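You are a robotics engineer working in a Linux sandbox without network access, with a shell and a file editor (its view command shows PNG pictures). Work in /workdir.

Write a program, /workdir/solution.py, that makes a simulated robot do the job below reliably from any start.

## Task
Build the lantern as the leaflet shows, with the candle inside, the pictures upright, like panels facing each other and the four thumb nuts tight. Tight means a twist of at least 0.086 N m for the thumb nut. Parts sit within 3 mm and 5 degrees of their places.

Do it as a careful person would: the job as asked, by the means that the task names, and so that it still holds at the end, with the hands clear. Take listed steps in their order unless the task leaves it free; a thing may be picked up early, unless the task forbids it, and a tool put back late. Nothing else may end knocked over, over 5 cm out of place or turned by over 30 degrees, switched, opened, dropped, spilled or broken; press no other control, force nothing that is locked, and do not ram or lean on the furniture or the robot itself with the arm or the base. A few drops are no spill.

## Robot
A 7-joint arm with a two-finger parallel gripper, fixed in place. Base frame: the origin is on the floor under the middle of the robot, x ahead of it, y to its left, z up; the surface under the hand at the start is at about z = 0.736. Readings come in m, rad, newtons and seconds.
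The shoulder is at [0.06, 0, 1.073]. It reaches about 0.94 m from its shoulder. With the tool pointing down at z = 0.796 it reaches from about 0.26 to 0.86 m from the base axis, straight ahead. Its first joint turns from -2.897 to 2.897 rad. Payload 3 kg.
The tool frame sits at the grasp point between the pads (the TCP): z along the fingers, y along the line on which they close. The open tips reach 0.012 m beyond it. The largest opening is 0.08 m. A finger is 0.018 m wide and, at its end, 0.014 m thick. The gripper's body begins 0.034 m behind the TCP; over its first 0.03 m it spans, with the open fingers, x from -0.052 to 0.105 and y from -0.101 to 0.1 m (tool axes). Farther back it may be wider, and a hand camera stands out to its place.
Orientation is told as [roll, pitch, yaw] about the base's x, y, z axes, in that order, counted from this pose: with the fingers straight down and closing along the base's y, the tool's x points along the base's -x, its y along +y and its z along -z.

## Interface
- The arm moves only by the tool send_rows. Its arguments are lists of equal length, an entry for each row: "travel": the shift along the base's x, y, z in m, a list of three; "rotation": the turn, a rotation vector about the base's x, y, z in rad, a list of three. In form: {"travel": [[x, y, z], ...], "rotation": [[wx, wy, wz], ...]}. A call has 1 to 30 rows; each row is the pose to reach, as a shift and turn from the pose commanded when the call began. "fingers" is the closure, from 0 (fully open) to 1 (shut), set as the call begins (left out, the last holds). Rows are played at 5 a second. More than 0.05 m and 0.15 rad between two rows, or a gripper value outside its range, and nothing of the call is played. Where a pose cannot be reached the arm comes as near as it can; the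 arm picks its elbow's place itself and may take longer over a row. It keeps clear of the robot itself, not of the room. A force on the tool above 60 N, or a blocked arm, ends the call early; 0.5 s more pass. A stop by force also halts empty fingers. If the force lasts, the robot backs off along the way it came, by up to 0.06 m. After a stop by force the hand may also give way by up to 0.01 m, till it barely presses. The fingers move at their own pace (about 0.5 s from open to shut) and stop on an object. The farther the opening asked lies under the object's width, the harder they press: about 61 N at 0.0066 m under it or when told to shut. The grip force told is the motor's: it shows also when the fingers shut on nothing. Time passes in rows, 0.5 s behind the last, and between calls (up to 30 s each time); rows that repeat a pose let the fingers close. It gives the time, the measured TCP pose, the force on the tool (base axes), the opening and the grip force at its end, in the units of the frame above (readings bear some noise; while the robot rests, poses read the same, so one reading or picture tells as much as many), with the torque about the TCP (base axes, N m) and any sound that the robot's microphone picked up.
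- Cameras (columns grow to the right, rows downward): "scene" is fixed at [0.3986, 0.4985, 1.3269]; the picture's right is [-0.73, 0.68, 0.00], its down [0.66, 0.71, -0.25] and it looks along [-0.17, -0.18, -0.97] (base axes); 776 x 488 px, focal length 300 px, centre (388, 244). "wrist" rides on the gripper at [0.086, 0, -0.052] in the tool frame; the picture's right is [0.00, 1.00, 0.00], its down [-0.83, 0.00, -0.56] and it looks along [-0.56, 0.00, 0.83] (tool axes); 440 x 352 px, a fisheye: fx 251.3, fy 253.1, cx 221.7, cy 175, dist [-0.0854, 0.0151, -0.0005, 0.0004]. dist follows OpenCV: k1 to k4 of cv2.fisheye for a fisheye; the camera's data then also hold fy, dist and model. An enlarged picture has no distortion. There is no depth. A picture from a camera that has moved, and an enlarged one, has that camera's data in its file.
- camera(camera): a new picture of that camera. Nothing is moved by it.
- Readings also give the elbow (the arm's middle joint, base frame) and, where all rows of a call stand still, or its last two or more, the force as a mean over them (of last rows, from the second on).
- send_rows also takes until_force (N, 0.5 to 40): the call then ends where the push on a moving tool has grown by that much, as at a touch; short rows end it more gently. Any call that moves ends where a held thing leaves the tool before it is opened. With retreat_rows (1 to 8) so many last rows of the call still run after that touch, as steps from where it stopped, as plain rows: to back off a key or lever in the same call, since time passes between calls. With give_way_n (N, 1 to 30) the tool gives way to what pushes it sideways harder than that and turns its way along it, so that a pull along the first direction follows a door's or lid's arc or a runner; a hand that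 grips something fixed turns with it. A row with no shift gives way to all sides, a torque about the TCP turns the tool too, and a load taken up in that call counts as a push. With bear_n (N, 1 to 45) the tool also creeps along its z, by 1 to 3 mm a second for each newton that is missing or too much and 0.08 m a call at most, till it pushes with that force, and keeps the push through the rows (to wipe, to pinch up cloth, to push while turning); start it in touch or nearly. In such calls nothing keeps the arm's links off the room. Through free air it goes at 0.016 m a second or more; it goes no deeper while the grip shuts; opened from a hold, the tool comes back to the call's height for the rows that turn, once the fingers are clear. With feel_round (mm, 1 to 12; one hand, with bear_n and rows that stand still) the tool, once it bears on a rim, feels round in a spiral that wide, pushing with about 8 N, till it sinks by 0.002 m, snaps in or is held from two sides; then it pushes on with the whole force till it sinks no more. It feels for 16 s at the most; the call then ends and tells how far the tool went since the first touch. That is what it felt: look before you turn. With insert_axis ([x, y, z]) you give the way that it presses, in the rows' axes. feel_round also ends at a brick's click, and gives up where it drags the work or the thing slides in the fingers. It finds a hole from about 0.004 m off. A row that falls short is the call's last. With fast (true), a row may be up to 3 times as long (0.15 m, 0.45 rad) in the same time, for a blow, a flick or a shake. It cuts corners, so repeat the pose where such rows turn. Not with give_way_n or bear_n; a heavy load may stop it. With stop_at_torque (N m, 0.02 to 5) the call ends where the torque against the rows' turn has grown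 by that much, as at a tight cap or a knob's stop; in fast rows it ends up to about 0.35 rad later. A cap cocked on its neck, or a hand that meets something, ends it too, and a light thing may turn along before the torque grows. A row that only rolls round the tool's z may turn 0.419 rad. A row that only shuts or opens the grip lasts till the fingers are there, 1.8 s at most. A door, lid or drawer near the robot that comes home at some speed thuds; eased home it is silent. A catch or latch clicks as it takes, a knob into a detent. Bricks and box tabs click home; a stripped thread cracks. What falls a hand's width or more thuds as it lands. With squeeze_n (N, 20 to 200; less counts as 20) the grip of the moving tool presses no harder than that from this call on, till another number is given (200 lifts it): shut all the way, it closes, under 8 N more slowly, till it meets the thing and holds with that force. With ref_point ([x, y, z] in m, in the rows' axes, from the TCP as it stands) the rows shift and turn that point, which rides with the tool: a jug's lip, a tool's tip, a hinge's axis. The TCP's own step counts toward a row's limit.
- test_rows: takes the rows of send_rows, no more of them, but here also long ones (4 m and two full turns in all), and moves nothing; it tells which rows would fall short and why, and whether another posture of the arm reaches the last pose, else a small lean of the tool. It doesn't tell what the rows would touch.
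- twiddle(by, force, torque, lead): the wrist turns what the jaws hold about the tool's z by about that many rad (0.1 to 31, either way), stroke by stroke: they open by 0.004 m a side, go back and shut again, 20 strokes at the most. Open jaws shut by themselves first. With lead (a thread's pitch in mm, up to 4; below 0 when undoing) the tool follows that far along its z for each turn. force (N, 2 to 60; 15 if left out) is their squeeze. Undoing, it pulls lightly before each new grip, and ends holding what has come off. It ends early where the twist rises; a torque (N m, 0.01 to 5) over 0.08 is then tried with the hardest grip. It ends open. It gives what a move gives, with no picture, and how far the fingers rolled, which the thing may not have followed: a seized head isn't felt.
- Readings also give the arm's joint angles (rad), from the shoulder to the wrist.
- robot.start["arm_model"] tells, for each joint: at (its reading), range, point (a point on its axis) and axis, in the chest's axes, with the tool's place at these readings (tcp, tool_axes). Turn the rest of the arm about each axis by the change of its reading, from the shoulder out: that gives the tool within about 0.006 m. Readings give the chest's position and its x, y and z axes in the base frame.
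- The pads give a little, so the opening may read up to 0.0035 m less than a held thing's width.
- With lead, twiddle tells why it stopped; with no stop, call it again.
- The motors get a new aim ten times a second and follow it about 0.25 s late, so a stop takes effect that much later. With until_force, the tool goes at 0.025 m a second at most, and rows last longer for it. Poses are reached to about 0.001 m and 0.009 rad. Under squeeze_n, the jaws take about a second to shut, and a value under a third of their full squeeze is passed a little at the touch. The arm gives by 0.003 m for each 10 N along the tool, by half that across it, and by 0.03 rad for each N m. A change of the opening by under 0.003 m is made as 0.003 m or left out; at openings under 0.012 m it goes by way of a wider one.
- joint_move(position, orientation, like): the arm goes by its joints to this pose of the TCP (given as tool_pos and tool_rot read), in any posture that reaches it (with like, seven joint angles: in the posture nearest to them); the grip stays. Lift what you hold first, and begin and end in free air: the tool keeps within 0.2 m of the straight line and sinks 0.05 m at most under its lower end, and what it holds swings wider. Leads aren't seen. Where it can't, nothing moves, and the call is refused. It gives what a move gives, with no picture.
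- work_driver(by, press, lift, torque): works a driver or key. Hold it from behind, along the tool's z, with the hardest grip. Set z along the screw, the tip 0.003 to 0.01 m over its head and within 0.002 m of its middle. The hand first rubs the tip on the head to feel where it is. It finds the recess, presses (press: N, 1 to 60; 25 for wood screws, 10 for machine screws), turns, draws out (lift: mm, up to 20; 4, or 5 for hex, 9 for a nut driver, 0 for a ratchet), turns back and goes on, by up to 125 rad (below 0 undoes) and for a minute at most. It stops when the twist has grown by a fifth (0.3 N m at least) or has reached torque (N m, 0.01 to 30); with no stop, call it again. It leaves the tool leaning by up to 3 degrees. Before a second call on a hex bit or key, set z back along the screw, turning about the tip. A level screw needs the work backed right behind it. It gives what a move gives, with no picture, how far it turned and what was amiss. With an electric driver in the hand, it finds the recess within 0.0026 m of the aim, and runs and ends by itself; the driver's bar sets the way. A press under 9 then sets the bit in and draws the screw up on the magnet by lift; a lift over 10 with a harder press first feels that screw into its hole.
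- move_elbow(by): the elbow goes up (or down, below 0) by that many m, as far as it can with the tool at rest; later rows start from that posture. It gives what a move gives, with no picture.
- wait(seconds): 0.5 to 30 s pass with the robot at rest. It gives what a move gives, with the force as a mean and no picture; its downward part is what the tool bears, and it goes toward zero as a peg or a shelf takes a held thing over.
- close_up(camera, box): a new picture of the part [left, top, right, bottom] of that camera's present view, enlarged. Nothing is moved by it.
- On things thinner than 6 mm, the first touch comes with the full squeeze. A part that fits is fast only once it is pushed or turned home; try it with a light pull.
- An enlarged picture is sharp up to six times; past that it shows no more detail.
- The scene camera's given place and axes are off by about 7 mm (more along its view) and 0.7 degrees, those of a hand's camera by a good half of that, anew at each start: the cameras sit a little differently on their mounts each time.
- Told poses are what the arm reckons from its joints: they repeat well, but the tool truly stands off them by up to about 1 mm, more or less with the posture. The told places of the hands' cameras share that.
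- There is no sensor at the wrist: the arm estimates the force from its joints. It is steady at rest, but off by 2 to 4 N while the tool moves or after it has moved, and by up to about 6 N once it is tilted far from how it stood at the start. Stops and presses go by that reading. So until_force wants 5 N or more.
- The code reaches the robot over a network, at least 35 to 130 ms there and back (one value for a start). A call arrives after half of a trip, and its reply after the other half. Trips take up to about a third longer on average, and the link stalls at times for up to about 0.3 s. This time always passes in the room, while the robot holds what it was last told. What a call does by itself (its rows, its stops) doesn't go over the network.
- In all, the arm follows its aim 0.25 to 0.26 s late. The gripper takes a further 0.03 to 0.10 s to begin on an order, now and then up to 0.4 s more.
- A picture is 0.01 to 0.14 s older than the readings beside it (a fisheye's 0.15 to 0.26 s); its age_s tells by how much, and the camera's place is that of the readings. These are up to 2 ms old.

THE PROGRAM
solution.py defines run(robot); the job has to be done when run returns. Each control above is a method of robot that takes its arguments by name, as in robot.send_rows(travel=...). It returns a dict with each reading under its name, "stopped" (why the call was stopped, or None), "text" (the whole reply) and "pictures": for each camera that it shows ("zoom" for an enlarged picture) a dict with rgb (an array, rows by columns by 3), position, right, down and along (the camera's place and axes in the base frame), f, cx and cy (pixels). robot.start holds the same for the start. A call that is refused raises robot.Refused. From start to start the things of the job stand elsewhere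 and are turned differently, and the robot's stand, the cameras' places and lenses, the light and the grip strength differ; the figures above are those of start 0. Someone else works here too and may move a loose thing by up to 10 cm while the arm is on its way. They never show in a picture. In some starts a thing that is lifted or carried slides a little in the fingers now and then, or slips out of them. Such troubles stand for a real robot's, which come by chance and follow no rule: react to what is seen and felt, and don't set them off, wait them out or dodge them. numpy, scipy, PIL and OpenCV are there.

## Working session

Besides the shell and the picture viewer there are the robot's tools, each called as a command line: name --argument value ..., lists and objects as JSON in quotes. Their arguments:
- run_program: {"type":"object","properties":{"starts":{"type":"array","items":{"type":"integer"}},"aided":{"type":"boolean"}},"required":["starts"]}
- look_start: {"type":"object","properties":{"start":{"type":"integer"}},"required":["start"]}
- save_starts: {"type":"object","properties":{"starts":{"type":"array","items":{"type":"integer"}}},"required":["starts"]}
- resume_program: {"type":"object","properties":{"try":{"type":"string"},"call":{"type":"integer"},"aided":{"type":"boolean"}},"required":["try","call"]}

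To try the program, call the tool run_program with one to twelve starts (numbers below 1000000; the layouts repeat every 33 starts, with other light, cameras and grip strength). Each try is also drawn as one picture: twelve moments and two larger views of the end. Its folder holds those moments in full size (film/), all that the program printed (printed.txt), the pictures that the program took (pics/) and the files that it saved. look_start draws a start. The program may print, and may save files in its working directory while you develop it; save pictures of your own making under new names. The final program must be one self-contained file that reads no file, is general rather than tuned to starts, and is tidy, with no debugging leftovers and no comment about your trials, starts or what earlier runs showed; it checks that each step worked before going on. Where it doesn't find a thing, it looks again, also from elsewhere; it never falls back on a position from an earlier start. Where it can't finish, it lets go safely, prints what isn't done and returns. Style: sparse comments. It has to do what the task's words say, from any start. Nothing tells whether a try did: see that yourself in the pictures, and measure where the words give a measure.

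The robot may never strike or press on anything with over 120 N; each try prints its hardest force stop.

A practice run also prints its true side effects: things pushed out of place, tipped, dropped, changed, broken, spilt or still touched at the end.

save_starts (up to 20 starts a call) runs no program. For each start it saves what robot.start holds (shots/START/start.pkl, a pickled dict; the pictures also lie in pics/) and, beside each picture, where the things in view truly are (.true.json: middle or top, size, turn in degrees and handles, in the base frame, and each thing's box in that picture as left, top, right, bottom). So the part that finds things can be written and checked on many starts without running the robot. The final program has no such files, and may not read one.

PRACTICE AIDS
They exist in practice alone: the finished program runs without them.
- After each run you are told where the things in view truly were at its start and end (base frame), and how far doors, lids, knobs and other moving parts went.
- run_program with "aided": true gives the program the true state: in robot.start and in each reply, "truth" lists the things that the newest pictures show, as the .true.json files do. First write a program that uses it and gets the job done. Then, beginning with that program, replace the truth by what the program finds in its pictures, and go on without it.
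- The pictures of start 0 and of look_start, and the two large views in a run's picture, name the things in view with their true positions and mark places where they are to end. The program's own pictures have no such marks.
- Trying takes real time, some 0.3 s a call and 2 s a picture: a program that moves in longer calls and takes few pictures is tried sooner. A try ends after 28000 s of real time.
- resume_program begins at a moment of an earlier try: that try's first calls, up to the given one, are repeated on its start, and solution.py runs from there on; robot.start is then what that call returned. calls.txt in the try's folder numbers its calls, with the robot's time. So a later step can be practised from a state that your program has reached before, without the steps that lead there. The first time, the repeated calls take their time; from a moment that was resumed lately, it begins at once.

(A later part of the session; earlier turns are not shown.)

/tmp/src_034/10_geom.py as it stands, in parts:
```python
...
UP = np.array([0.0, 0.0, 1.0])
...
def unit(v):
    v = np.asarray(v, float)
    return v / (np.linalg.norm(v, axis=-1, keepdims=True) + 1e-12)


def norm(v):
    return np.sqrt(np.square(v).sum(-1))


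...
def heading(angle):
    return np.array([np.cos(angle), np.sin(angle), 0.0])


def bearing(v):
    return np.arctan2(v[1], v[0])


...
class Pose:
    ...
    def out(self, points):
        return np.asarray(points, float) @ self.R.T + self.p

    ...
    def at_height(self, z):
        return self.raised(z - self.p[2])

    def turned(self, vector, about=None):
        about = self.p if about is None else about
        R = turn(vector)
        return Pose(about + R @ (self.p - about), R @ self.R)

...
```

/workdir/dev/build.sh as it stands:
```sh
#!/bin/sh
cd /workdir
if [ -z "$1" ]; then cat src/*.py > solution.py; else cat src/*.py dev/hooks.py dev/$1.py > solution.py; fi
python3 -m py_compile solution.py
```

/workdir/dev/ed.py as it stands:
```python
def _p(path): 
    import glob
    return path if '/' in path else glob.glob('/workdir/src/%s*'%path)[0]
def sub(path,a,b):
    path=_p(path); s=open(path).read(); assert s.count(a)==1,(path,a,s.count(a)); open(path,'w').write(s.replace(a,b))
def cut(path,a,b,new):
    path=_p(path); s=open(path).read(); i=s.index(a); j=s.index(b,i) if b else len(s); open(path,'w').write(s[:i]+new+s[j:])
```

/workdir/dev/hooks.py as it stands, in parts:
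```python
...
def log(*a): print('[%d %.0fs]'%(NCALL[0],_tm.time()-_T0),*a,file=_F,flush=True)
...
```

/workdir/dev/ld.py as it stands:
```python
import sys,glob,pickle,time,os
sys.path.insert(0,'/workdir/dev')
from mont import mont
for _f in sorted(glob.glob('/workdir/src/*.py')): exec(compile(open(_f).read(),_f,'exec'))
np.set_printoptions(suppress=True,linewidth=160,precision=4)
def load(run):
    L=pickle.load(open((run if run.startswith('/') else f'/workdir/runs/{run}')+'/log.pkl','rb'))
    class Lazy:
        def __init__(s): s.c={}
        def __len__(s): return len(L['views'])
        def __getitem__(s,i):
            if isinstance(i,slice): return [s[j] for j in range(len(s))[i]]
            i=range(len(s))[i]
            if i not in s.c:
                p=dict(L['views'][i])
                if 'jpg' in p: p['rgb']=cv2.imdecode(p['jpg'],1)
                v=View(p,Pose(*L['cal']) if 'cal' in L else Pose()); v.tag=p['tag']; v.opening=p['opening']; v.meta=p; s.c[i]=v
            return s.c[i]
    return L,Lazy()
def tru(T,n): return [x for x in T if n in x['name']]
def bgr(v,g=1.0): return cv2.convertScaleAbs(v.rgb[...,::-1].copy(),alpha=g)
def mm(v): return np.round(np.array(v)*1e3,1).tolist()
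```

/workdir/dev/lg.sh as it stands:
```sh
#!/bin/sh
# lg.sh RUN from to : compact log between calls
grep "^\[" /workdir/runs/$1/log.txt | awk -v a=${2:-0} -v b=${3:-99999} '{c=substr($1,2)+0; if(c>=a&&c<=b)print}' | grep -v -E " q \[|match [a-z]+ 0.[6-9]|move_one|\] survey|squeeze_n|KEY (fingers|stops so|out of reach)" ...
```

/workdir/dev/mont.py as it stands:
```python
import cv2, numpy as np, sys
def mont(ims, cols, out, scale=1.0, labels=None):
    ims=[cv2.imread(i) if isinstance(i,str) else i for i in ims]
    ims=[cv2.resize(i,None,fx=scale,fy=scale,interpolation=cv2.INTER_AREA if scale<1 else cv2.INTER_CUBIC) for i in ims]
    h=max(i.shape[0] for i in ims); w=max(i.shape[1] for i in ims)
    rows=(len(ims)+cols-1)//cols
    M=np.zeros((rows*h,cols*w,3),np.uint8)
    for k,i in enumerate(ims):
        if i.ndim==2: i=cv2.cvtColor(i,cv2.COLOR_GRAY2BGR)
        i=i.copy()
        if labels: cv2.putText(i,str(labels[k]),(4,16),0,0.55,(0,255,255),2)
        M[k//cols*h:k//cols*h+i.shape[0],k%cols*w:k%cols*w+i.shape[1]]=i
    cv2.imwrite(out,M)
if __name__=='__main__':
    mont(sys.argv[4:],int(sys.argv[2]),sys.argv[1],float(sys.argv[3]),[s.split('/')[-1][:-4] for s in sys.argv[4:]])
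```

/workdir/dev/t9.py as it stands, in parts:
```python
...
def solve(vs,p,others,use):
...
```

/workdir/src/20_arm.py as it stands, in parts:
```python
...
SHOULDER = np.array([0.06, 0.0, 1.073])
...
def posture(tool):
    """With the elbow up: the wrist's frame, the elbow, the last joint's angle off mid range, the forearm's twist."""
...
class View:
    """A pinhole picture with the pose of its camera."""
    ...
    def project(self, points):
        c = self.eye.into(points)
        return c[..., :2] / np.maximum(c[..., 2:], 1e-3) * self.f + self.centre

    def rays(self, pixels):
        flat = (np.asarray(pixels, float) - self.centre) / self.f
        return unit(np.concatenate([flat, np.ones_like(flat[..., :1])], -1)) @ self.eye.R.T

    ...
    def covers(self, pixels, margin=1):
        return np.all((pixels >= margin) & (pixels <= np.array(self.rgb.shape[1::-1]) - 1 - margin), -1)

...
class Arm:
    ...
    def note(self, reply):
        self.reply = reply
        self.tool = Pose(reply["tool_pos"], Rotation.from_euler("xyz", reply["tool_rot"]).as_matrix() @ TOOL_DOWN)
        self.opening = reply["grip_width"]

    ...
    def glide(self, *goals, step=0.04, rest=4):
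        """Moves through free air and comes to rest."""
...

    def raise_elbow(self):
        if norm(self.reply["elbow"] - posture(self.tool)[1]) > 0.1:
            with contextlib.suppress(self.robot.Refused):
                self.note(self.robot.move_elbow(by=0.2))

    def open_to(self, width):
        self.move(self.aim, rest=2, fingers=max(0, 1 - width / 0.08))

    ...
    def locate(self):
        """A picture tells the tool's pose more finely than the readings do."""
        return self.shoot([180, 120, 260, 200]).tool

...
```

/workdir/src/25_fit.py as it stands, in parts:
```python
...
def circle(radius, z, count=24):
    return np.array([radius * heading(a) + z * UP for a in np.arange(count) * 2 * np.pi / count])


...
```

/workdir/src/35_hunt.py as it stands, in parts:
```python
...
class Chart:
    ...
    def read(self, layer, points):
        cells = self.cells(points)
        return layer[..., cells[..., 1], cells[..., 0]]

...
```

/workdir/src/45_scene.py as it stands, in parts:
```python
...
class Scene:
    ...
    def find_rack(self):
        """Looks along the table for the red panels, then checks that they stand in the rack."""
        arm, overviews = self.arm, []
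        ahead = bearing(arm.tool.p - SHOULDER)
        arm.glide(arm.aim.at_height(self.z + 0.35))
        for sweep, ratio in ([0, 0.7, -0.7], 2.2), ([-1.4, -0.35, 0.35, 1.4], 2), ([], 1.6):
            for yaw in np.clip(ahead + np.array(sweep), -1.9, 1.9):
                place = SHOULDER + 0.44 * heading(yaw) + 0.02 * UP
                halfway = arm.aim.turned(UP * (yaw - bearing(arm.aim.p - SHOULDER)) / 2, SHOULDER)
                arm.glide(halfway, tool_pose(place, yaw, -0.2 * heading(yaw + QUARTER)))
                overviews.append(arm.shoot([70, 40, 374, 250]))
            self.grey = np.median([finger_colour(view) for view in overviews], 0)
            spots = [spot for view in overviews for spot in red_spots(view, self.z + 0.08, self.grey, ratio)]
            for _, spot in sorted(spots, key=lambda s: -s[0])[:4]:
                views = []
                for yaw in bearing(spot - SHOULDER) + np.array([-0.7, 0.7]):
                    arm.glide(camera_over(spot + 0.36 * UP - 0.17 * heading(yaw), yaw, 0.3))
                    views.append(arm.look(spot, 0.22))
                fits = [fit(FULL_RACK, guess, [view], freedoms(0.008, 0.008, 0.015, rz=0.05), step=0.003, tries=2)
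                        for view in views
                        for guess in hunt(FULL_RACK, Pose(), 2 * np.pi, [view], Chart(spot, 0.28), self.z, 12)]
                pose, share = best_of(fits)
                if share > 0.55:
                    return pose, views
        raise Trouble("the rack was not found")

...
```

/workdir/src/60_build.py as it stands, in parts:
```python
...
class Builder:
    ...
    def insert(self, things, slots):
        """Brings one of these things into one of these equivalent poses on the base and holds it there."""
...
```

```bash
cd /workdir && python3 - <<'E'
import pickle,glob,numpy as np
for s in sorted((int(p.split('/')[1]) for p in glob.glob('shots/*/start.pkl')),key=lambda s:(s%33,s)):
    d=pickle.load(open(f'shots/{s}/start.pkl','rb')); print(s%33,s,d['tool_pos'],d['tool_rot'],d['joint angles'],np.round(d['pictures']['scene']['position'],2))
E
```

```text
0 0 [0.205, 0.4442, 0.995] [0.0, 0.0, 0.0] [1.255, -0.138, 0.002, 2.44, 0.0, 0.84, 1.257] [0.4  0.5  1.33]
0 33 [-0.0285, 0.3747, 1.0144] [0.0, 0.0, 0.0] [1.25, -0.496, 0.552, 2.656, 0.314, 0.939, 1.559] [0.22 0.5  1.49]
1 1 [0.4, 0.392, 0.9969] [0.0, 0.0, 0.0] [0.855, 0.005, 0.002, 2.267, 0.0, 0.869, 0.857] [ 0.06 -0.5   1.34]
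1 34 [0.4162, 0.3265, 1.0816] [0.0, 0.0, 0.0] [0.73, -0.199, 0.012, 2.267, 0.003, 1.073, 0.74] [0.06 0.65 1.34]
2 2 [0.2129, 0.3992, 1.0682] [0.0, 0.0, 0.0] [1.185, -0.358, 0.017, 2.457, 0.007, 1.042, 1.199] [0.4  0.65 1.49]
2 35 [0.4389, 0.2069, 1.0208] [0.0, 0.0, 0.0] [0.478, -0.284, 0.021, 2.52, 0.007, 0.906, 0.494] [0.06 0.5  1.34]
3 3 [0.4549, 0.1694, 1.0081] [0.0, 0.0, 0.0] [0.389, -0.272, 0.016, 2.543, 0.005, 0.871, 0.4] [0.05 0.65 1.32]
4 4 [0.3809, -0.1825, 1.0099] [0.0, 0.0, 0.0] [-0.206, -0.496, -0.316, 2.714, -0.188, 0.911, -0.37] [ 0.4  -0.65  1.34]
5 5 [0.114, 0.5196, 1.0188] [0.002, 0.0, 0.0] [1.45, -0.016, 0.016, 2.232, 0.002, 0.923, 1.466] [0.22 0.5  1.32]
6 6 [0.2343, -0.4479, 1.0323] [0.0, 0.0, 0.0] [-1.171, -0.152, -0.028, 2.351, -0.005, 0.944, -1.196] [ 0.4 -0.5  1.5]
7 7 [-0.0171, 0.4288, 1.0217] [0.002, -0.002, 0.002] [0.915, -0.396, 0.812, 2.496, 0.347, 0.955, 1.478] [ 0.22 -0.5   1.49]
8 8 [0.2744, 0.3817, 1.0065] [0.0, 0.0, 0.002] [1.044, -0.243, 0.016, 2.519, 0.005, 0.866, 1.054] [ 0.22 -0.64  1.33]
9 9 [0.1474, 0.4379, 1.0086] [0.0, 0.0, -0.002] [1.37, -0.22, 0.005, 2.489, 0.002, 0.873, 1.374] [0.4 0.5 1.5]
10 10 [0.4225, 0.122, 1.0501] [0.0, -0.002, 0.0] [0.3, -0.487, 0.024, 2.616, 0.012, 1.011, 0.316] [0.4  0.5  1.49]
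11 11 [0.2725, 0.395, 0.9988] [0.0, 0.0, 0.0] [1.066, -0.199, 0.012, 2.496, 0.003, 0.845, 1.075] [ 0.4  -0.64  1.49]
12 12 [0.0909, 0.4375, 1.105] [0.002, 0.002, 0.0] [1.257, -0.365, 0.222, 2.358, 0.087, 1.141, 1.428] [0.22 0.5  1.5 ]
13 13 [0.1126, 0.395, 1.0493] [0.0, 0.0, 0.0] [1.347, -0.433, 0.087, 2.573, 0.044, 1.0, 1.401] [0.22 0.65 1.34]
14 14 [0.4161, 0.2496, 1.0842] [0.0, 0.0, 0.0] [0.583, -0.351, 0.026, 2.409, 0.01, 1.084, 0.602] [0.22 0.5  1.49]
15 15 [0.3965, 0.3954, 1.0382] [0.002, 0.0, 0.0] [0.853, -0.049, 0.012, 2.217, 0.0, 0.972, 0.866] [ 0.22 -0.49  1.35]
16 16 [0.3608, 0.4274, 1.0183] [-0.002, 0.002, 0.0] [0.953, -0.012, 0.005, 2.227, 0.0, 0.93, 0.958] [0.22 0.65 1.5 ]
17 17 [0.4489, 0.1798, 1.0758] [0.0, 0.0, 0.0] [0.431, -0.363, 0.002, 2.442, 0.0, 1.063, 0.433] [0.4  0.5  1.32]
18 18 [0.018, 0.5305, 1.0831] [0.0, 0.002, -0.002] [1.349, -0.058, 0.295, 2.103, 0.021, 1.094, 1.637] [0.4  0.5  1.49]
19 19 [0.1724, 0.3578, 1.0923] [0.0, 0.0, 0.0] [1.262, -0.553, 0.005, 2.557, 0.002, 1.14, 1.265] [0.4  0.5  1.49]
20 20 [0.4407, -0.2539, 1.0738] [0.002, -0.002, 0.0] [0.3, -0.405, -0.824, 2.349, -0.328, 1.1, -0.328] [ 0.4  -0.65  1.5 ]
21 21 [0.3398, -0.4322, 0.9874] [0.0, 0.0, 0.0] [-0.99, 0.009, -0.007, 2.29, 0.0, 0.843, -0.997] [0.05 0.49 1.49]
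22 22 [0.2601, 0.4404, 1.0168] [-0.002, 0.002, 0.0] [1.138, -0.122, 0.005, 2.36, 0.002, 0.906, 1.143] [0.4  0.65 1.34]
22 55 [-0.1709, 0.3732, 1.0441] [0.0, 0.002, 0.002] [0.934, -0.668, 1.087, 2.424, 0.644, 1.157, 1.621] [0.4  0.65 1.34]
22 88 [-0.0476, 0.374, 1.0139] [0.0, 0.0, 0.0] [1.421, -0.449, 0.431, 2.649, 0.23, 0.918, 1.672] [0.4  0.65 1.5 ]
22 121 [0.1295, 0.4149, 1.0607] [0.0, 0.0, -0.002] [1.306, -0.374, 0.094, 2.491, 0.04, 1.023, 1.374] [0.4  0.65 1.5 ]
22 154 [-0.0414, 0.4835, 1.0954] [0.0, 0.0, 0.0] [0.695, -0.346, 0.997, 2.197, 0.316, 1.157, 1.532] [0.4  0.65 1.5 ]
22 187 [0.1088, 0.4513, 1.0449] [-0.002, -0.002, 0.003] [1.285, -0.251, 0.175, 2.416, 0.049, 0.977, 1.421] [0.4  0.65 1.34]
22 220 [-0.0152, 0.4102, 1.0374] [0.0, 0.0, 0.0] [0.983, -0.478, 0.737, 2.525, 0.372, 1.016, 1.457] [0.4  0.65 1.34]
22 253 [0.0084, 0.3796, 1.0463] [0.0, 0.0, 0.0] [1.154, -0.553, 0.527, 2.611, 0.311, 1.04, 1.452] [0.4  0.65 1.5 ]
22 286 [0.3827, 0.2985, 1.0352] [0.0, 0.0, 0.0] [0.742, -0.281, 0.005, 2.475, 0.002, 0.948, 0.745] [0.4  0.5  1.34]
22 319 [0.0827, 0.4899, 1.0382] [0.0, 0.0, 0.0] [1.18, -0.14, 0.337, 2.311, 0.056, 0.963, 1.482] [0.4  0.65 1.34]
22 352 [0.438, 0.2807, 1.0943] [0.0, 0.0, 0.0] [0.609, -0.248, 0.028, 2.283, 0.007, 1.107, 0.632] [0.4  0.65 1.5 ]
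22 385 [0.214, 0.5066, 1.0248] [-0.002, 0.0, 0.0] [1.258, -0.002, 0.017, 2.197, 0.0, 0.949, 1.276] [0.4  0.65 1.34]
22 1012 [-0.1736, 0.453, 1.0999] [0.0, 0.0, 0.002] [0.302, -1.206, 1.194, 2.051, 1.07, 1.71, 1.283] [0.4  0.65 1.5 ]
23 23 [0.3914, 0.1245, 1.0838] [0.0, 0.0, 0.0] [0.365, -0.621, -0.005, 2.627, -0.003, 1.136, 0.363] [0.23 0.65 1.33]
24 24 [0.3954, 0.3963, 1.0094] [0.0, 0.0, 0.001] [0.86, -0.012, 0.009, 2.251, 0.0, 0.902, 0.869] [0.4  0.65 1.5 ]
25 25 [0.4385, 0.2079, 1.0451] [0.0, 0.0, -0.002] [0.476, -0.318, 0.026, 2.484, 0.01, 0.976, 0.496] [0.4  0.65 1.49]
26 26 [0.1648, 0.4262, 1.0826] [0.0, 0.0, 0.0] [1.309, -0.337, 0.019, 2.4, 0.007, 1.079, 1.325] [0.22 0.5  1.32]
27 27 [0.1603, 0.3738, 1.006] [0.0, 0.0, 0.0] [1.283, -0.405, 0.026, 2.672, 0.014, 0.874, 1.299] [0.23 0.65 1.49]
28 28 [0.2436, 0.353, 1.0074] [0.0, 0.0, 0.0] [1.07, -0.372, 0.021, 2.639, 0.009, 0.874, 1.084] [0.4  0.5  1.34]
29 29 [0.4083, 0.383, 0.9907] [0.0, 0.0, 0.0] [0.826, 0.012, 0.009, 2.278, 0.0, 0.853, 0.834] [0.4  0.65 1.34]
30 30 [0.4554, -0.1672, 1.0332] [0.0, 0.0, 0.0] [0.031, -0.339, -0.419, 2.506, -0.168, 0.953, -0.271] [ 0.22 -0.5   1.5 ]
31 31 [0.0676, 0.4585, 1.0184] [0.0, 0.0, 0.0] [1.115, -0.22, 0.431, 2.438, 0.117, 0.906, 1.466] [0.22 0.5  1.5 ]
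32 32 [0.3598, 0.165, 1.0501] [0.0, 0.0, 0.002] [0.494, -0.632, 0.009, 2.724, 0.005, 1.049, 0.497] [0.22 0.5  1.49]
```

```bash
cd /workdir && python3 - <<'E'
import pickle,sys,cv2,numpy as np
sys.path.insert(0,'dev'); from mont import mont
S=[1012,55,88,154,220,33,7,20,4]
ims=[]
for s in S:
    d=pickle.load(open(f'shots/{s}/start.pkl','rb')); p=d['pictures']['scene']; ims.append(cv2.convertScaleAbs(np.uint8(p['rgb'])[...,::-1].copy(),alpha=1.3)); print(s,d['elbow'])
mont(ims,3,'v/a.png',.75,[str(s) for s in S])
print(d['arm_model']); print(d['text'])
E
```

```text
1012 [-0.2341, -0.0109, 1.2139]
55 [-0.0971, -0.09, 1.3451]
88 [0.015, -0.0641, 1.3901]
154 [-0.034, 0.0121, 1.386]
220 [-0.0369, -0.045, 1.3821]
33 [-0.009, -0.07, 1.3842]
7 [-0.03, -0.0189, 1.3861]
20 [0.0081, -0.0799, 1.3851]
4 [-0.0249, -0.009, 1.3882]
{'at': [-0.20577, -0.49532, -0.31625, 2.71381, -0.18832, 0.91019, -0.36966], 'range': [[-2.86234, 2.86234], [-1.72788, 1.72788], [-2.86234, 2.86234], [0.10472, 3.03687], [-2.86234, 2.86234], [-0.57596, 3.12414], [-3.64774, 2.07694]], 'point': [[0.06, 0.0, 0.0], [0.06, 0.0, 0.0], [-0.087, 0.0307, 0.278], [-0.0248, -0.0085, 0.3153], [0.2988, -0.1505, 0.1439], [0.2988, -0.1505, 0.1439], [0.381, -0.1824, 0.0369]], 'axis': [[0.0, 0.0, 1.0], [0.2044, 0.9789, 0.0], [-0.4653, 0.0972, 0.8798], [0.4621, 0.8744, 0.1478], [0.7366, -0.2856, -0.6131], [0.3615, 0.9324, -0.0001], [0.0006, -0.0003, -1.0]], 'slides': [False, False, False, False, False, False, False], 'tcp': [0.381, -0.1824, -0.0631], 'tool_axes': [[-1.0, 0.0002, -0.0006], [0.0002, 1.0, -0.0003], [0.0006, -0.0003, -1.0]]}
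time: 0.0
tool_pos: [0.3809, -0.1825, 1.0099]
tool_rot: [0.0, 0.0, 0.0]
contact_force: [0.0, 0.0, 0.0]
ft_torque: [0.0, 0.0, 0.0]
grip_width: 0.0799
finger_force: 0.0
joint angles: [-0.206, -0.496, -0.316, 2.714, -0.188, 0.911, -0.37]
elbow: [-0.0249, -0.009, 1.3882]
chest position: [0.0, -0.0001, 1.073]
chest axes: [[1.0, -0.0003, 0.0], [0.0003, 1.0, 0.0], [0.0, 0.0, 1.0]]
```

View /workdir/v/a.png

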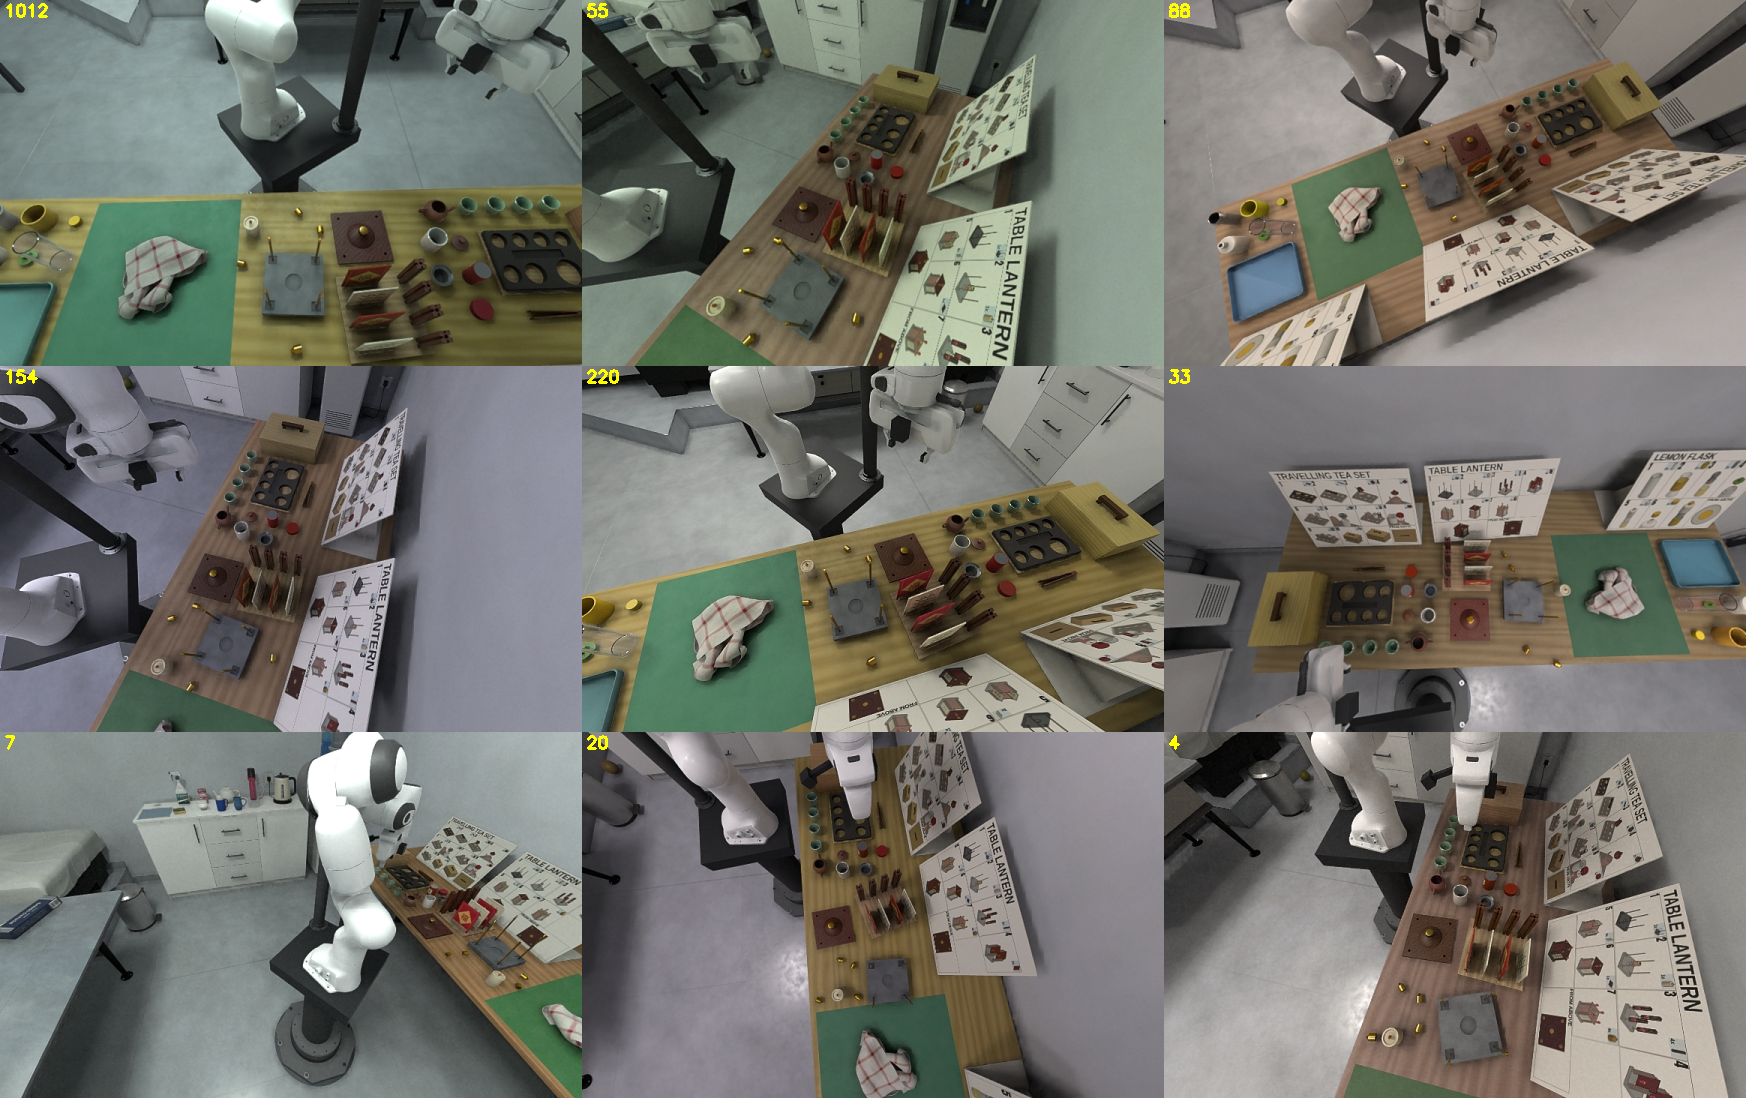

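```bash
cd /workdir && cat > dev/t33.py <<'E'
from ld import *
obs={1012:(345,125),55:(712-582,165),154:(115,547-366),220:(871-582,474-366),7:(318,925-732)}
A=np.zeros((3,3)); b=np.zeros(3)
for s,px in obs.items():
    v=View(pickle.load(open(f'/workdir/shots/{s}/start.pkl','rb'))['pictures']['scene']); r=v.rays(np.array(px)/.75); M=np.eye(3)-np.outer(r,r); A+=M; b+=M@v.eye.p
P=np.linalg.solve(A,b); print(P); ims=[];lab=[]
for p in sorted(glob.glob('/workdir/shots/*/start.pkl')):
    v=View(pickle.load(open(p,'rb'))['pictures']['scene'])
    if v.covers(v.project([P[0],P[1],1.3])):
        im=bgr(v,1.3)
        for z in np.arange(.8,1.7,.1):
            u=tuple(int(x) for x in v.project([P[0],P[1],z])); cv2.circle(im,u,2,(0,0,255),-1); cv2.putText(im,'%.1f'%z,(u[0]-45,u[1]),0,.4,(0,0,255))
        ims.append(im); lab.append(p.split('/')[-2])
print(lab); mont(ims[:6],3,'/workdir/v/a.png',.75,lab)
E
cd dev; python3 t33.py
```

```text
[-0.1703  0.1714  0.7349]
['11', '7']
```

View /workdir/v/a.png

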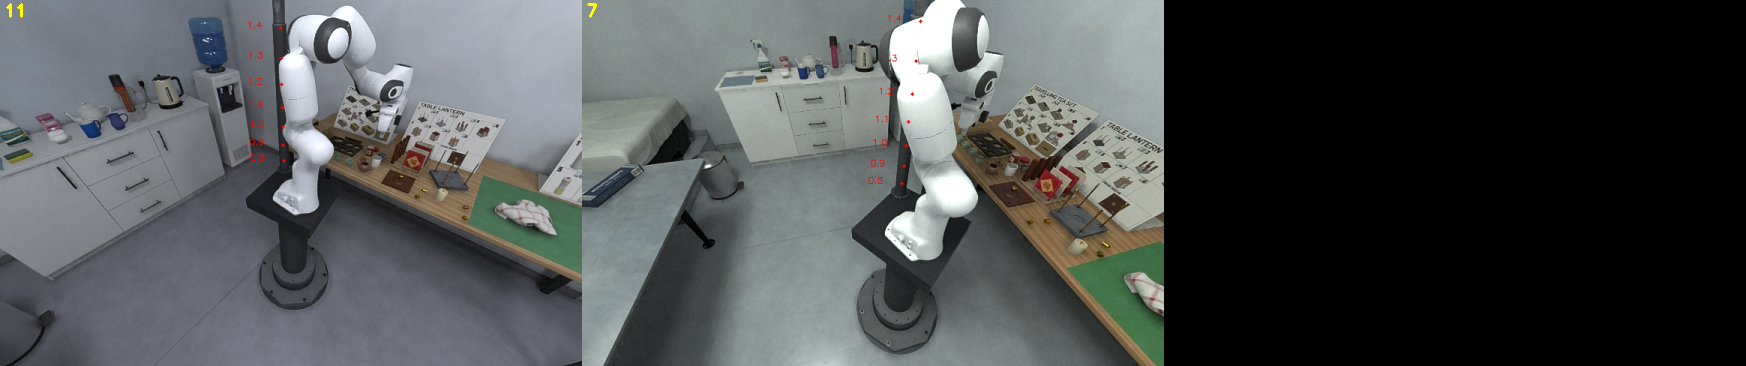

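```bash
cd /workdir && cat > dev/fk.py <<'E'
from ld import *
M=pickle.load(open('/workdir/shots/4/start.pkl','rb'))['arm_model']
def fk(q):
    T=Pose([0,0,1.073]); pts=[];ax=[]
    for a,p,w,x in zip(M['at'],M['point'],M['axis'],q):
        pts.append(T.out(p)); ax.append(T.R@w); T=T@Pose().turned(unit(w)*(x-a),np.array(p))
    return np.array(pts),np.array(ax),T@Pose(M['tcp'],np.array(M['tool_axes']).T)
if __name__=='__main__':
  for n,q in dict(s1012=[0.302,-1.206,1.194,2.051,1.07,1.71,1.283],c2=[0.466,-1.262,1.056,2.424,1.129,1.513,-0.819],c10=[-0.073,-1.255,1.23,1.838,1.4,2.023,-0.11],c21=[0.178,-1.724,1.037,1.77,1.44,1.754,2.072],s55=[0.934,-0.668,1.087,2.424,0.644,1.157,1.621],s154=[0.695,-0.346,0.997,2.197,0.316,1.157,1.532]).items():
    p,a,t=fk(q); f0=p[4]-.384*a[4]; u=(.17-f0[1])/(p[4]-f0)[1]; print(n,'elbow',p[3].round(3),'forearm',f0.round(3),p[4].round(3),'at pole y',(f0+u*(p[4]-f0)).round(3),t.p.round(3))
E
cd dev; python3 fk.py; python3 - <<'E'
import pickle,re
L=pickle.load(open('/workdir/runs/035_start1012/log.pkl','rb'))
for n,t in L['texts']:
    if n in(10,12,21): print(n,t[-500:])
E
```

```text
s1012 elbow [-0.234 -0.011  1.214] forearm [-0.305  0.004  1.253] [-0.199  0.369  1.307] at pole y [-0.257  0.17   1.278] [-0.174  0.453  1.1  ]
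c2 elbow [-0.23  -0.066  1.208] forearm [-0.292 -0.036  1.253] [-0.111  0.301  1.284] at pole y [-0.181  0.17   1.272] [-0.082  0.416  1.093]
c10 elbow [-0.225  0.099  1.197] forearm [-0.297  0.125  1.229] [-0.137  0.463  1.315] at pole y [-0.276  0.17   1.241] [-0.168  0.52   1.1  ]
c21 elbow [-0.266  0.013  1.066] forearm [-0.349  0.013  1.062] [-0.361  0.34   1.263] at pole y [-0.355  0.17   1.159] [-0.325  0.496  1.105]
s55 elbow [-0.097 -0.09   1.345] forearm [-0.148 -0.066  1.405] [-0.166  0.285  1.251] at pole y [-0.16   0.17   1.302] [-0.171  0.373  1.044]
s154 elbow [-0.034  0.012  1.385] forearm [-0.059  0.044  1.457] [-0.045  0.395  1.303] at pole y [-0.054  0.17   1.402] [-0.042  0.483  1.096]
10 189, 1.341]
contact_force: [-0.7, -1.1, 0.7]
ft_torque: [0.04, -0.08, -0.02]
grip_width: 0.0801
finger_force: 0.0
joint angles: [-0.073, -1.255, 1.23, 1.838, 1.4, 2.023, -0.11]
elbow: [-0.225, 0.099, 1.1979]
out of reach, approached as far as the arm can: row 9 (row 9: the arm would meet the robot's body; short by 0.004 m and 0.017 rad)
joints allow a turn about the tool's z of: [2.094, -0.524]
chest position: [0.0002, -0.0, 1.0731]
chest axes: [[1.0, 0.0, 0.0], [0.0, 1.0, 0.0], [0.0, 0.0, 1.0]]
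12 187, 1.341]
contact_force: [-0.1, -1.2, 1.7]
ft_torque: [-0.08, -0.05, -0.08]
grip_width: 0.0801
finger_force: 0.0
joint angles: [-0.075, -1.253, 1.23, 1.84, 1.398, 2.021, -0.113]
elbow: [-0.225, 0.099, 1.1979]
out of reach, approached as far as the arm can: row 1 (row 1: the arm would meet the robot's body; short by 0.013 m and 0.035 rad)
joints allow a turn about the tool's z of: [2.094, 0.0]
chest position: [0.0002, -0.0, 1.0731]
chest axes: [[1.0, 0.0, 0.0], [0.0, 1.0, 0.0], [0.0, 0.0, 1.0]]
21 .527]
contact_force: [1.9, 1.4, -0.9]
ft_torque: [-0.2, 0.25, 0.03]
grip_width: 0.0801
finger_force: 0.0
joint angles: [0.178, -1.724, 1.037, 1.77, 1.44, 1.754, 2.072]
elbow: [-0.266, 0.0139, 1.0659]
out of reach, approached as far as the arm can: row 22 (row 22: joint 2, 7 at its end (1 is at the shoulder); short by 0.003 m and 0.035 rad)
joints allow a turn about the tool's z of: [0.0, -5.76]
chest position: [0.0002, -0.0, 1.0731]
chest axes: [[1.0, 0.0, 0.0], [0.0, 1.0, 0.0], [0.0, 0.0, 1.0]]
```

```bash
cd /workdir && PYTHONPATH=dev python3 - <<'E'
from ed import *
cut('20','    def raise_elbow','    def open_to','''    def elbow_is_up(self):
        return norm(self.reply["elbow"] - posture(self.tool)[1]) < 0.1

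    def raise_elbow(self):
        if not self.elbow_is_up():
            with contextlib.suppress(self.robot.Refused):
                self.note(self.robot.move_elbow(by=0.2))

    def untwist(self):
        """Brings the arm by its joints into the plain posture, more to the front if need be."""
        for yaw in np.clip(bearing(self.tool.p - SHOULDER), -1.5, 1.5) * np.array([1, 0.5, 0, -0.5]):
            if self.elbow_is_up():
                return
            with contextlib.suppress(self.robot.Refused):
                place, yaw = SHOULDER + 0.44 * heading(yaw) + 0.05 * UP, float(yaw)
                self.note(self.robot.joint_move(position=place.tolist(), orientation=[0, 0, yaw],
                                                like=[yaw, -0.35, 0, 2.35, 0, 1.15, 0]))
                self.aim = self.locate()

''')
sub('45','''        ahead = bearing(arm.tool.p - SHOULDER)
        arm.glide(arm.aim.at_height(self.z + 0.35))
''','''        arm.glide(arm.aim.at_height(self.z + 0.35))
        arm.untwist()
        ahead = bearing(arm.tool.p - SHOULDER)
''')
E
cat > dev/e9.py <<'E'
def main(robot):
    arm=Arm(robot); u=Arm.untwist
    def un(s): u(s); print(s.reply['joint angles'],s.elbow_is_up(),s.reply['time'])
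    Arm.untwist=un; Scene(arm); print(NCALL,open('log.txt').read().split('\n')[-2])
E
dev/build.sh e9; W=170 dev/lg.sh 035_start1021 100 115; W=170 dev/lg.sh 035_start1021 310 365 | grep -E "fit|GRIP|LOWER|plan"; dev/lg.sh 035_start1006 110 180 | grep -E "fit|GRIP|LOWER|plan"
```

```text
[101] plan base tilt 0.05/0.05 clear 0.034/0.034
[101] take base
[105] fit#22 take BASE 0.87 [-0.2 -0.4 0] [0 0 2.2]
[109] LOWER short 0 at 0.4 [0 -2.0 -0.2]
[113] fit#23 sense_grip BASE 0.17 [1.9 -0.6 -1.2] [17.2 -16.2 -14.5]
[113] fit#25 sense_grip BASE 0.30 [-0.9 1.3 0.4] [-14.4 -21.2 17.8]
[113] TROUBLE sense_grip the base slipped
[113] recover
[115] put_away
[115] set_down
[312] fit#51 sense_grip BASE 0.19 [1.4 -0.5 -0.9] [9.1 -33.8 -14.2]
[312] fit#53 sense_grip BASE 0.29 [-0.9 1.1 -0.4] [-10.9 -15.9 20.2]
[316] fit#55 sense_grip BASE 0.84 [-0.2 -0.1 2.7] [-115.5 5.1 1.0]
[316] fit#56 sense_grip BASE 0.80 [0.4 -0.3 -0.4] [-2.1 0 -4.5]
[316] GRIP base mid [0.1 -60.6 81.6] true-est [-0.2 -0.2 -0.6]
[319] LOWER short 0.7 at 0.8 [-1.1 -0.7 -7.8]
[348] plan base tilt 0.10/0.10 clear 0.034/0.034
[351] fit#57 take BASE 0.90 [0 -0.5 0] [0 0 1.0]
[359] LOWER short 0.4 at 0.9 [0.9 -0.7 1.1]
[363] fit#59 sense_grip BASE 0.78 [-0.2 -1.8 -2.2] [-186.3 12.0 -1.0]
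[363] fit#60 sense_grip BASE 0.86 [-0.5 0.4 1.0] [2.4 -0.1 7.7]
[363] GRIP base mid [0.6 -51.6 86.9] true-est [0.4 0.1 0.9]
[365] fit#62 sense_grip BASE 0.46 [1.4 1.1 0.7] [-144.3 -6.9 0.5]
[365] fit#63 sense_grip BASE 0.54 [-0.4 0 0] [13.5 9.2 48.3]
[365] GRIP base mid [9.9 -39.2 93.2] true-est [-2.0 -0.4 0.7]
[111] plan base tilt 0.05/0.05 clear 0.034/0.034
[115] fit#16 take BASE 0.83 [-0.6 0.4 0] [0 0 -2.3]
[119] LOWER short 0.2 at 0 [1.4 2.7 1.3]
[123] fit#17 sense_grip BASE 0.15 [1.2 -0.9 -1.6] [10.2 -24.5 -10.6]
[123] fit#19 sense_grip BASE 0.27 [-0.7 0.6 0.2] [-24.7 3.7 9.6]
[127] fit#21 sense_grip BASE 0.87 [0.1 -0.8 1.4] [-122.2 4.0 -1.5]
[127] fit#22 sense_grip BASE 0.84 [0.4 -0.1 -0.1] [-1.7 0.2 -5.3]
[127] GRIP base mid [-0.4 -61.1 80.6] true-est [0.3 -0.7 -1.0]
[132] LOWER short 1.1 at 1.1 [0.2 3.8 -3.6]
[160] plan base tilt 0.15/0.15 clear 0.034/0.034
[163] fit#23 take BASE 0.87 [-0.1 0.6 0] [0 0 0.2]
[167] LOWER short -0.7 at -0.2 [-0.1 2.6 1.8]
[171] fit#25 sense_grip BASE 0.87 [-0.1 -1.7 1.2] [-185.9 3.4 -0.3]
[171] fit#26 sense_grip BASE 0.83 [-0.3 -0.1 -0.1] [-1.1 1.5 4.3]
[171] GRIP base mid [0 -47.8 88.9] true-est [0 0.1 -0.3]
[173] fit#28 sense_grip BASE 0.91 [-0.3 -0.5 0.5] [-119.3 7.2 -0.4]
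[173] fit#29 sense_grip BASE 0.85 [0.1 0 -0] [-0.6 -0.1 -1.9]
[173] GRIP base mid [-1.4 -35.8 95.6] true-est [0.9 -0.5 0.2]
[178] LOWER short 1.9 at 1.9 [-0.5 0.7 -8.7]
```

run_program --starts '[1012,55,154]' --aided true

```text
start 1012: the program ran to its end; ended at 186 s after 222 calls; force stops 0; side effects: none; picture: runs/037_start1012/film.png
truly, at the start (base frame, m): lantern base middle [0.285, 0.495, 0.826], turned -37.0 degrees; battery candle middle [0.29, 0.318, 0.778], turned -98.0 degrees; lantern roof middle [0.07, 0.498, 0.767], turned -122.0 degrees; grooved post middle [0.068, 0.638, 0.815], turned -30.0 degrees; red lantern panel middle [0.156, 0.586, 0.813], turned -30.0 degrees; grooved post middle [0.09, 0.677, 0.815], turned -30.0 degrees; cream lantern panel middle [0.179, 0.625, 0.813], turned -30.0 degrees; grooved post middle [0.112, 0.716, 0.815], turned -30.0 degrees; red lantern panel middle [0.201, 0.664, 0.813], turned -30.0 degrees; grooved post middle [0.134, 0.756, 0.815], turned -30.0 degrees; cream lantern panel middle [0.223, 0.703, 0.813], turned -30.0 degrees; thumb nut middle [0.149, 0.427, 0.754], turned 58.0 degrees; thumb nut middle [0.361, 0.609, 0.754], turned -23.0 degrees; thumb nut middle [0.162, 0.352, 0.754], turned 89.0 degrees; thumb nut middle [0.359, 0.383, 0.754], turned 130.0 degrees; clay teapot middle [-0.133, 0.564, 0.768], turned -34.0 degrees
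truly, at the end (base frame, m): lantern base middle [0.285, 0.495, 0.826], turned -37.0 degrees; battery candle middle [0.29, 0.318, 0.778], turned -98.0 degrees; lantern roof middle [0.07, 0.498, 0.767], turned -122.0 degrees; grooved post middle [0.068, 0.638, 0.815], turned -30.0 degrees; red lantern panel middle [0.156, 0.586, 0.813], turned -30.0 degrees; grooved post middle [0.09, 0.677, 0.815], turned -30.0 degrees; cream lantern panel middle [0.179, 0.625, 0.813], turned -30.0 degrees; grooved post middle [0.112, 0.716, 0.815], turned -30.0 degrees; red lantern panel middle [0.201, 0.664, 0.813], turned -30.0 degrees; grooved post middle [0.134, 0.756, 0.815], turned -30.0 degrees; cream lantern panel middle [0.223, 0.703, 0.813], turned -30.0 degrees; thumb nut middle [0.149, 0.427, 0.754], turned 58.0 degrees; thumb nut middle [0.361, 0.609, 0.754], turned -23.0 degrees; thumb nut middle [0.162, 0.352, 0.754], turned 89.0 degrees; thumb nut middle [0.359, 0.383, 0.754], turned 130.0 degrees; small pitcher middle [-0.06, 0.617, 0.772], turned -34.0 degrees
[0.307, -1.215, 1.216, 2.075, 1.086, 1.688, 1.279] False 1.6
EXC Trouble('the arm was stopped on its way')

start 55: the program ran to its end; ended at 134 s after 172 calls; force stops 0; side effects: none; picture: runs/037_start55/film.png
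truly, at the start (base frame, m): lantern base middle [0.285, 0.495, 0.826], turned -37.0 degrees; battery candle middle [0.29, 0.318, 0.778], turned -98.0 degrees; lantern roof middle [0.07, 0.498, 0.767], turned -122.0 degrees; grooved post middle [0.068, 0.638, 0.815], turned -30.0 degrees; red lantern panel middle [0.156, 0.586, 0.813], turned -30.0 degrees; grooved post middle [0.09, 0.677, 0.815], turned -30.0 degrees; cream lantern panel middle [0.179, 0.625, 0.813], turned -30.0 degrees; grooved post middle [0.112, 0.716, 0.815], turned -30.0 degrees; red lantern panel middle [0.201, 0.664, 0.813], turned -30.0 degrees; grooved post middle [0.134, 0.756, 0.815], turned -30.0 degrees; cream lantern panel middle [0.223, 0.703, 0.813], turned -30.0 degrees; thumb nut middle [0.149, 0.427, 0.754], turned 58.0 degrees; thumb nut middle [0.361, 0.609, 0.754], turned -23.0 degrees; thumb nut middle [0.162, 0.352, 0.754], turned 89.0 degrees; thumb nut middle [0.359, 0.383, 0.754], turned 130.0 degrees; clay teapot middle [-0.133, 0.564, 0.768], turned -34.0 degrees
truly, at the end (base frame, m): lantern base middle [0.285, 0.495, 0.826], turned -37.0 degrees; battery candle middle [0.29, 0.318, 0.778], turned -98.0 degrees; lantern roof middle [0.07, 0.498, 0.767], turned -122.0 degrees; grooved post middle [0.068, 0.638, 0.815], turned -30.0 degrees; red lantern panel middle [0.156, 0.586, 0.813], turned -30.0 degrees; grooved post middle [0.09, 0.677, 0.815], turned -30.0 degrees; cream lantern panel middle [0.179, 0.625, 0.813], turned -30.0 degrees; grooved post middle [0.112, 0.716, 0.815], turned -30.0 degrees; red lantern panel middle [0.201, 0.664, 0.813], turned -30.0 degrees; grooved post middle [0.134, 0.756, 0.815], turned -30.0 degrees; cream lantern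 panel middle [0.223, 0.703, 0.813], turned -30.0 degrees; thumb nut middle [0.149, 0.427, 0.754], turned 58.0 degrees; thumb nut middle [0.361, 0.609, 0.754], turned -23.0 degrees; thumb nut middle [0.162, 0.352, 0.754], turned 89.0 degrees; thumb nut middle [0.359, 0.383, 0.754], turned 130.0 degrees; clay teapot middle [-0.133, 0.564, 0.768], turned -34.0 degrees
[0.955, -0.698, 1.009, 2.358, 0.607, 1.265, 1.63] False 1.8
[172] [172 127s] errors [0.0, 147.1, 157.9, 180.4, 204.2, 351.8, 356.7, 365.6, 380.4, 3.2, 2.5, 5.4, 3.1, 4.1, 3.3, 154.9]

start 154: the program ran to its end; ended at 117 s after 47 calls; force stops 0; side effects: none; picture: runs/037_start154/film.png
truly, at the start (base frame, m): lantern base middle [0.285, 0.495, 0.826], turned -37.0 degrees; battery candle middle [0.29, 0.318, 0.778], turned -98.0 degrees; lantern roof middle [0.07, 0.498, 0.767], turned -122.0 degrees; grooved post middle [0.068, 0.638, 0.815], turned -30.0 degrees; red lantern panel middle [0.156, 0.586, 0.813], turned -30.0 degrees; grooved post middle [0.09, 0.677, 0.815], turned -30.0 degrees; cream lantern panel middle [0.179, 0.625, 0.813], turned -30.0 degrees; grooved post middle [0.112, 0.716, 0.815], turned -30.0 degrees; red lantern panel middle [0.201, 0.664, 0.813], turned -30.0 degrees; grooved post middle [0.134, 0.756, 0.815], turned -30.0 degrees; cream lantern panel middle [0.223, 0.703, 0.813], turned -30.0 degrees; thumb nut middle [0.149, 0.427, 0.754], turned 58.0 degrees; thumb nut middle [0.361, 0.609, 0.754], turned -23.0 degrees; thumb nut middle [0.162, 0.352, 0.754], turned 89.0 degrees; thumb nut middle [0.359, 0.383, 0.754], turned 130.0 degrees; clay teapot middle [-0.133, 0.564, 0.768], turned -34.0 degrees
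truly, at the end (base frame, m): lantern base middle [0.285, 0.495, 0.826], turned -37.0 degrees; battery candle middle [0.29, 0.318, 0.778], turned -98.0 degrees; lantern roof middle [0.07, 0.498, 0.767], turned -122.0 degrees; grooved post middle [0.068, 0.638, 0.815], turned -30.0 degrees; red lantern panel middle [0.156, 0.586, 0.813], turned -30.0 degrees; grooved post middle [0.09, 0.677, 0.815], turned -30.0 degrees; cream lantern panel middle [0.179, 0.625, 0.813], turned -30.0 degrees; grooved post middle [0.112, 0.716, 0.815], turned -30.0 degrees; red lantern panel middle [0.201, 0.664, 0.813], turned -30.0 degrees; grooved post middle [0.134, 0.756, 0.815], turned -30.0 degrees; cream lantern panel middle [0.223, 0.703, 0.813], turned -30.0 degrees; thumb nut middle [0.149, 0.427, 0.754], turned 58.0 degrees; thumb nut middle [0.361, 0.609, 0.754], turned -23.0 degrees; thumb nut middle [0.162, 0.352, 0.754], turned 89.0 degrees; thumb nut middle [0.359, 0.383, 0.754], turned 130.0 degrees; tea towel middle [0.535, 0.285, 0.764], its own corners [[0.584, 0.36, 0.747], [0.636, 0.28, 0.746], [0.612, 0.303, 0.779], [0.442, 0.265, 0.746]], 25% lying open
[0.691, -0.335, 1.009, 2.215, 0.312, 1.131, 1.536] True 1.6
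[47] [47 100s] errors [0.0, 1.1, 0.9, 0.8, 1.0, 0.4, 1.0, 0.9, 0.7, 0.8, 1.3, 0.2, 0.9, 1.1, 0.8, 0.7]
```

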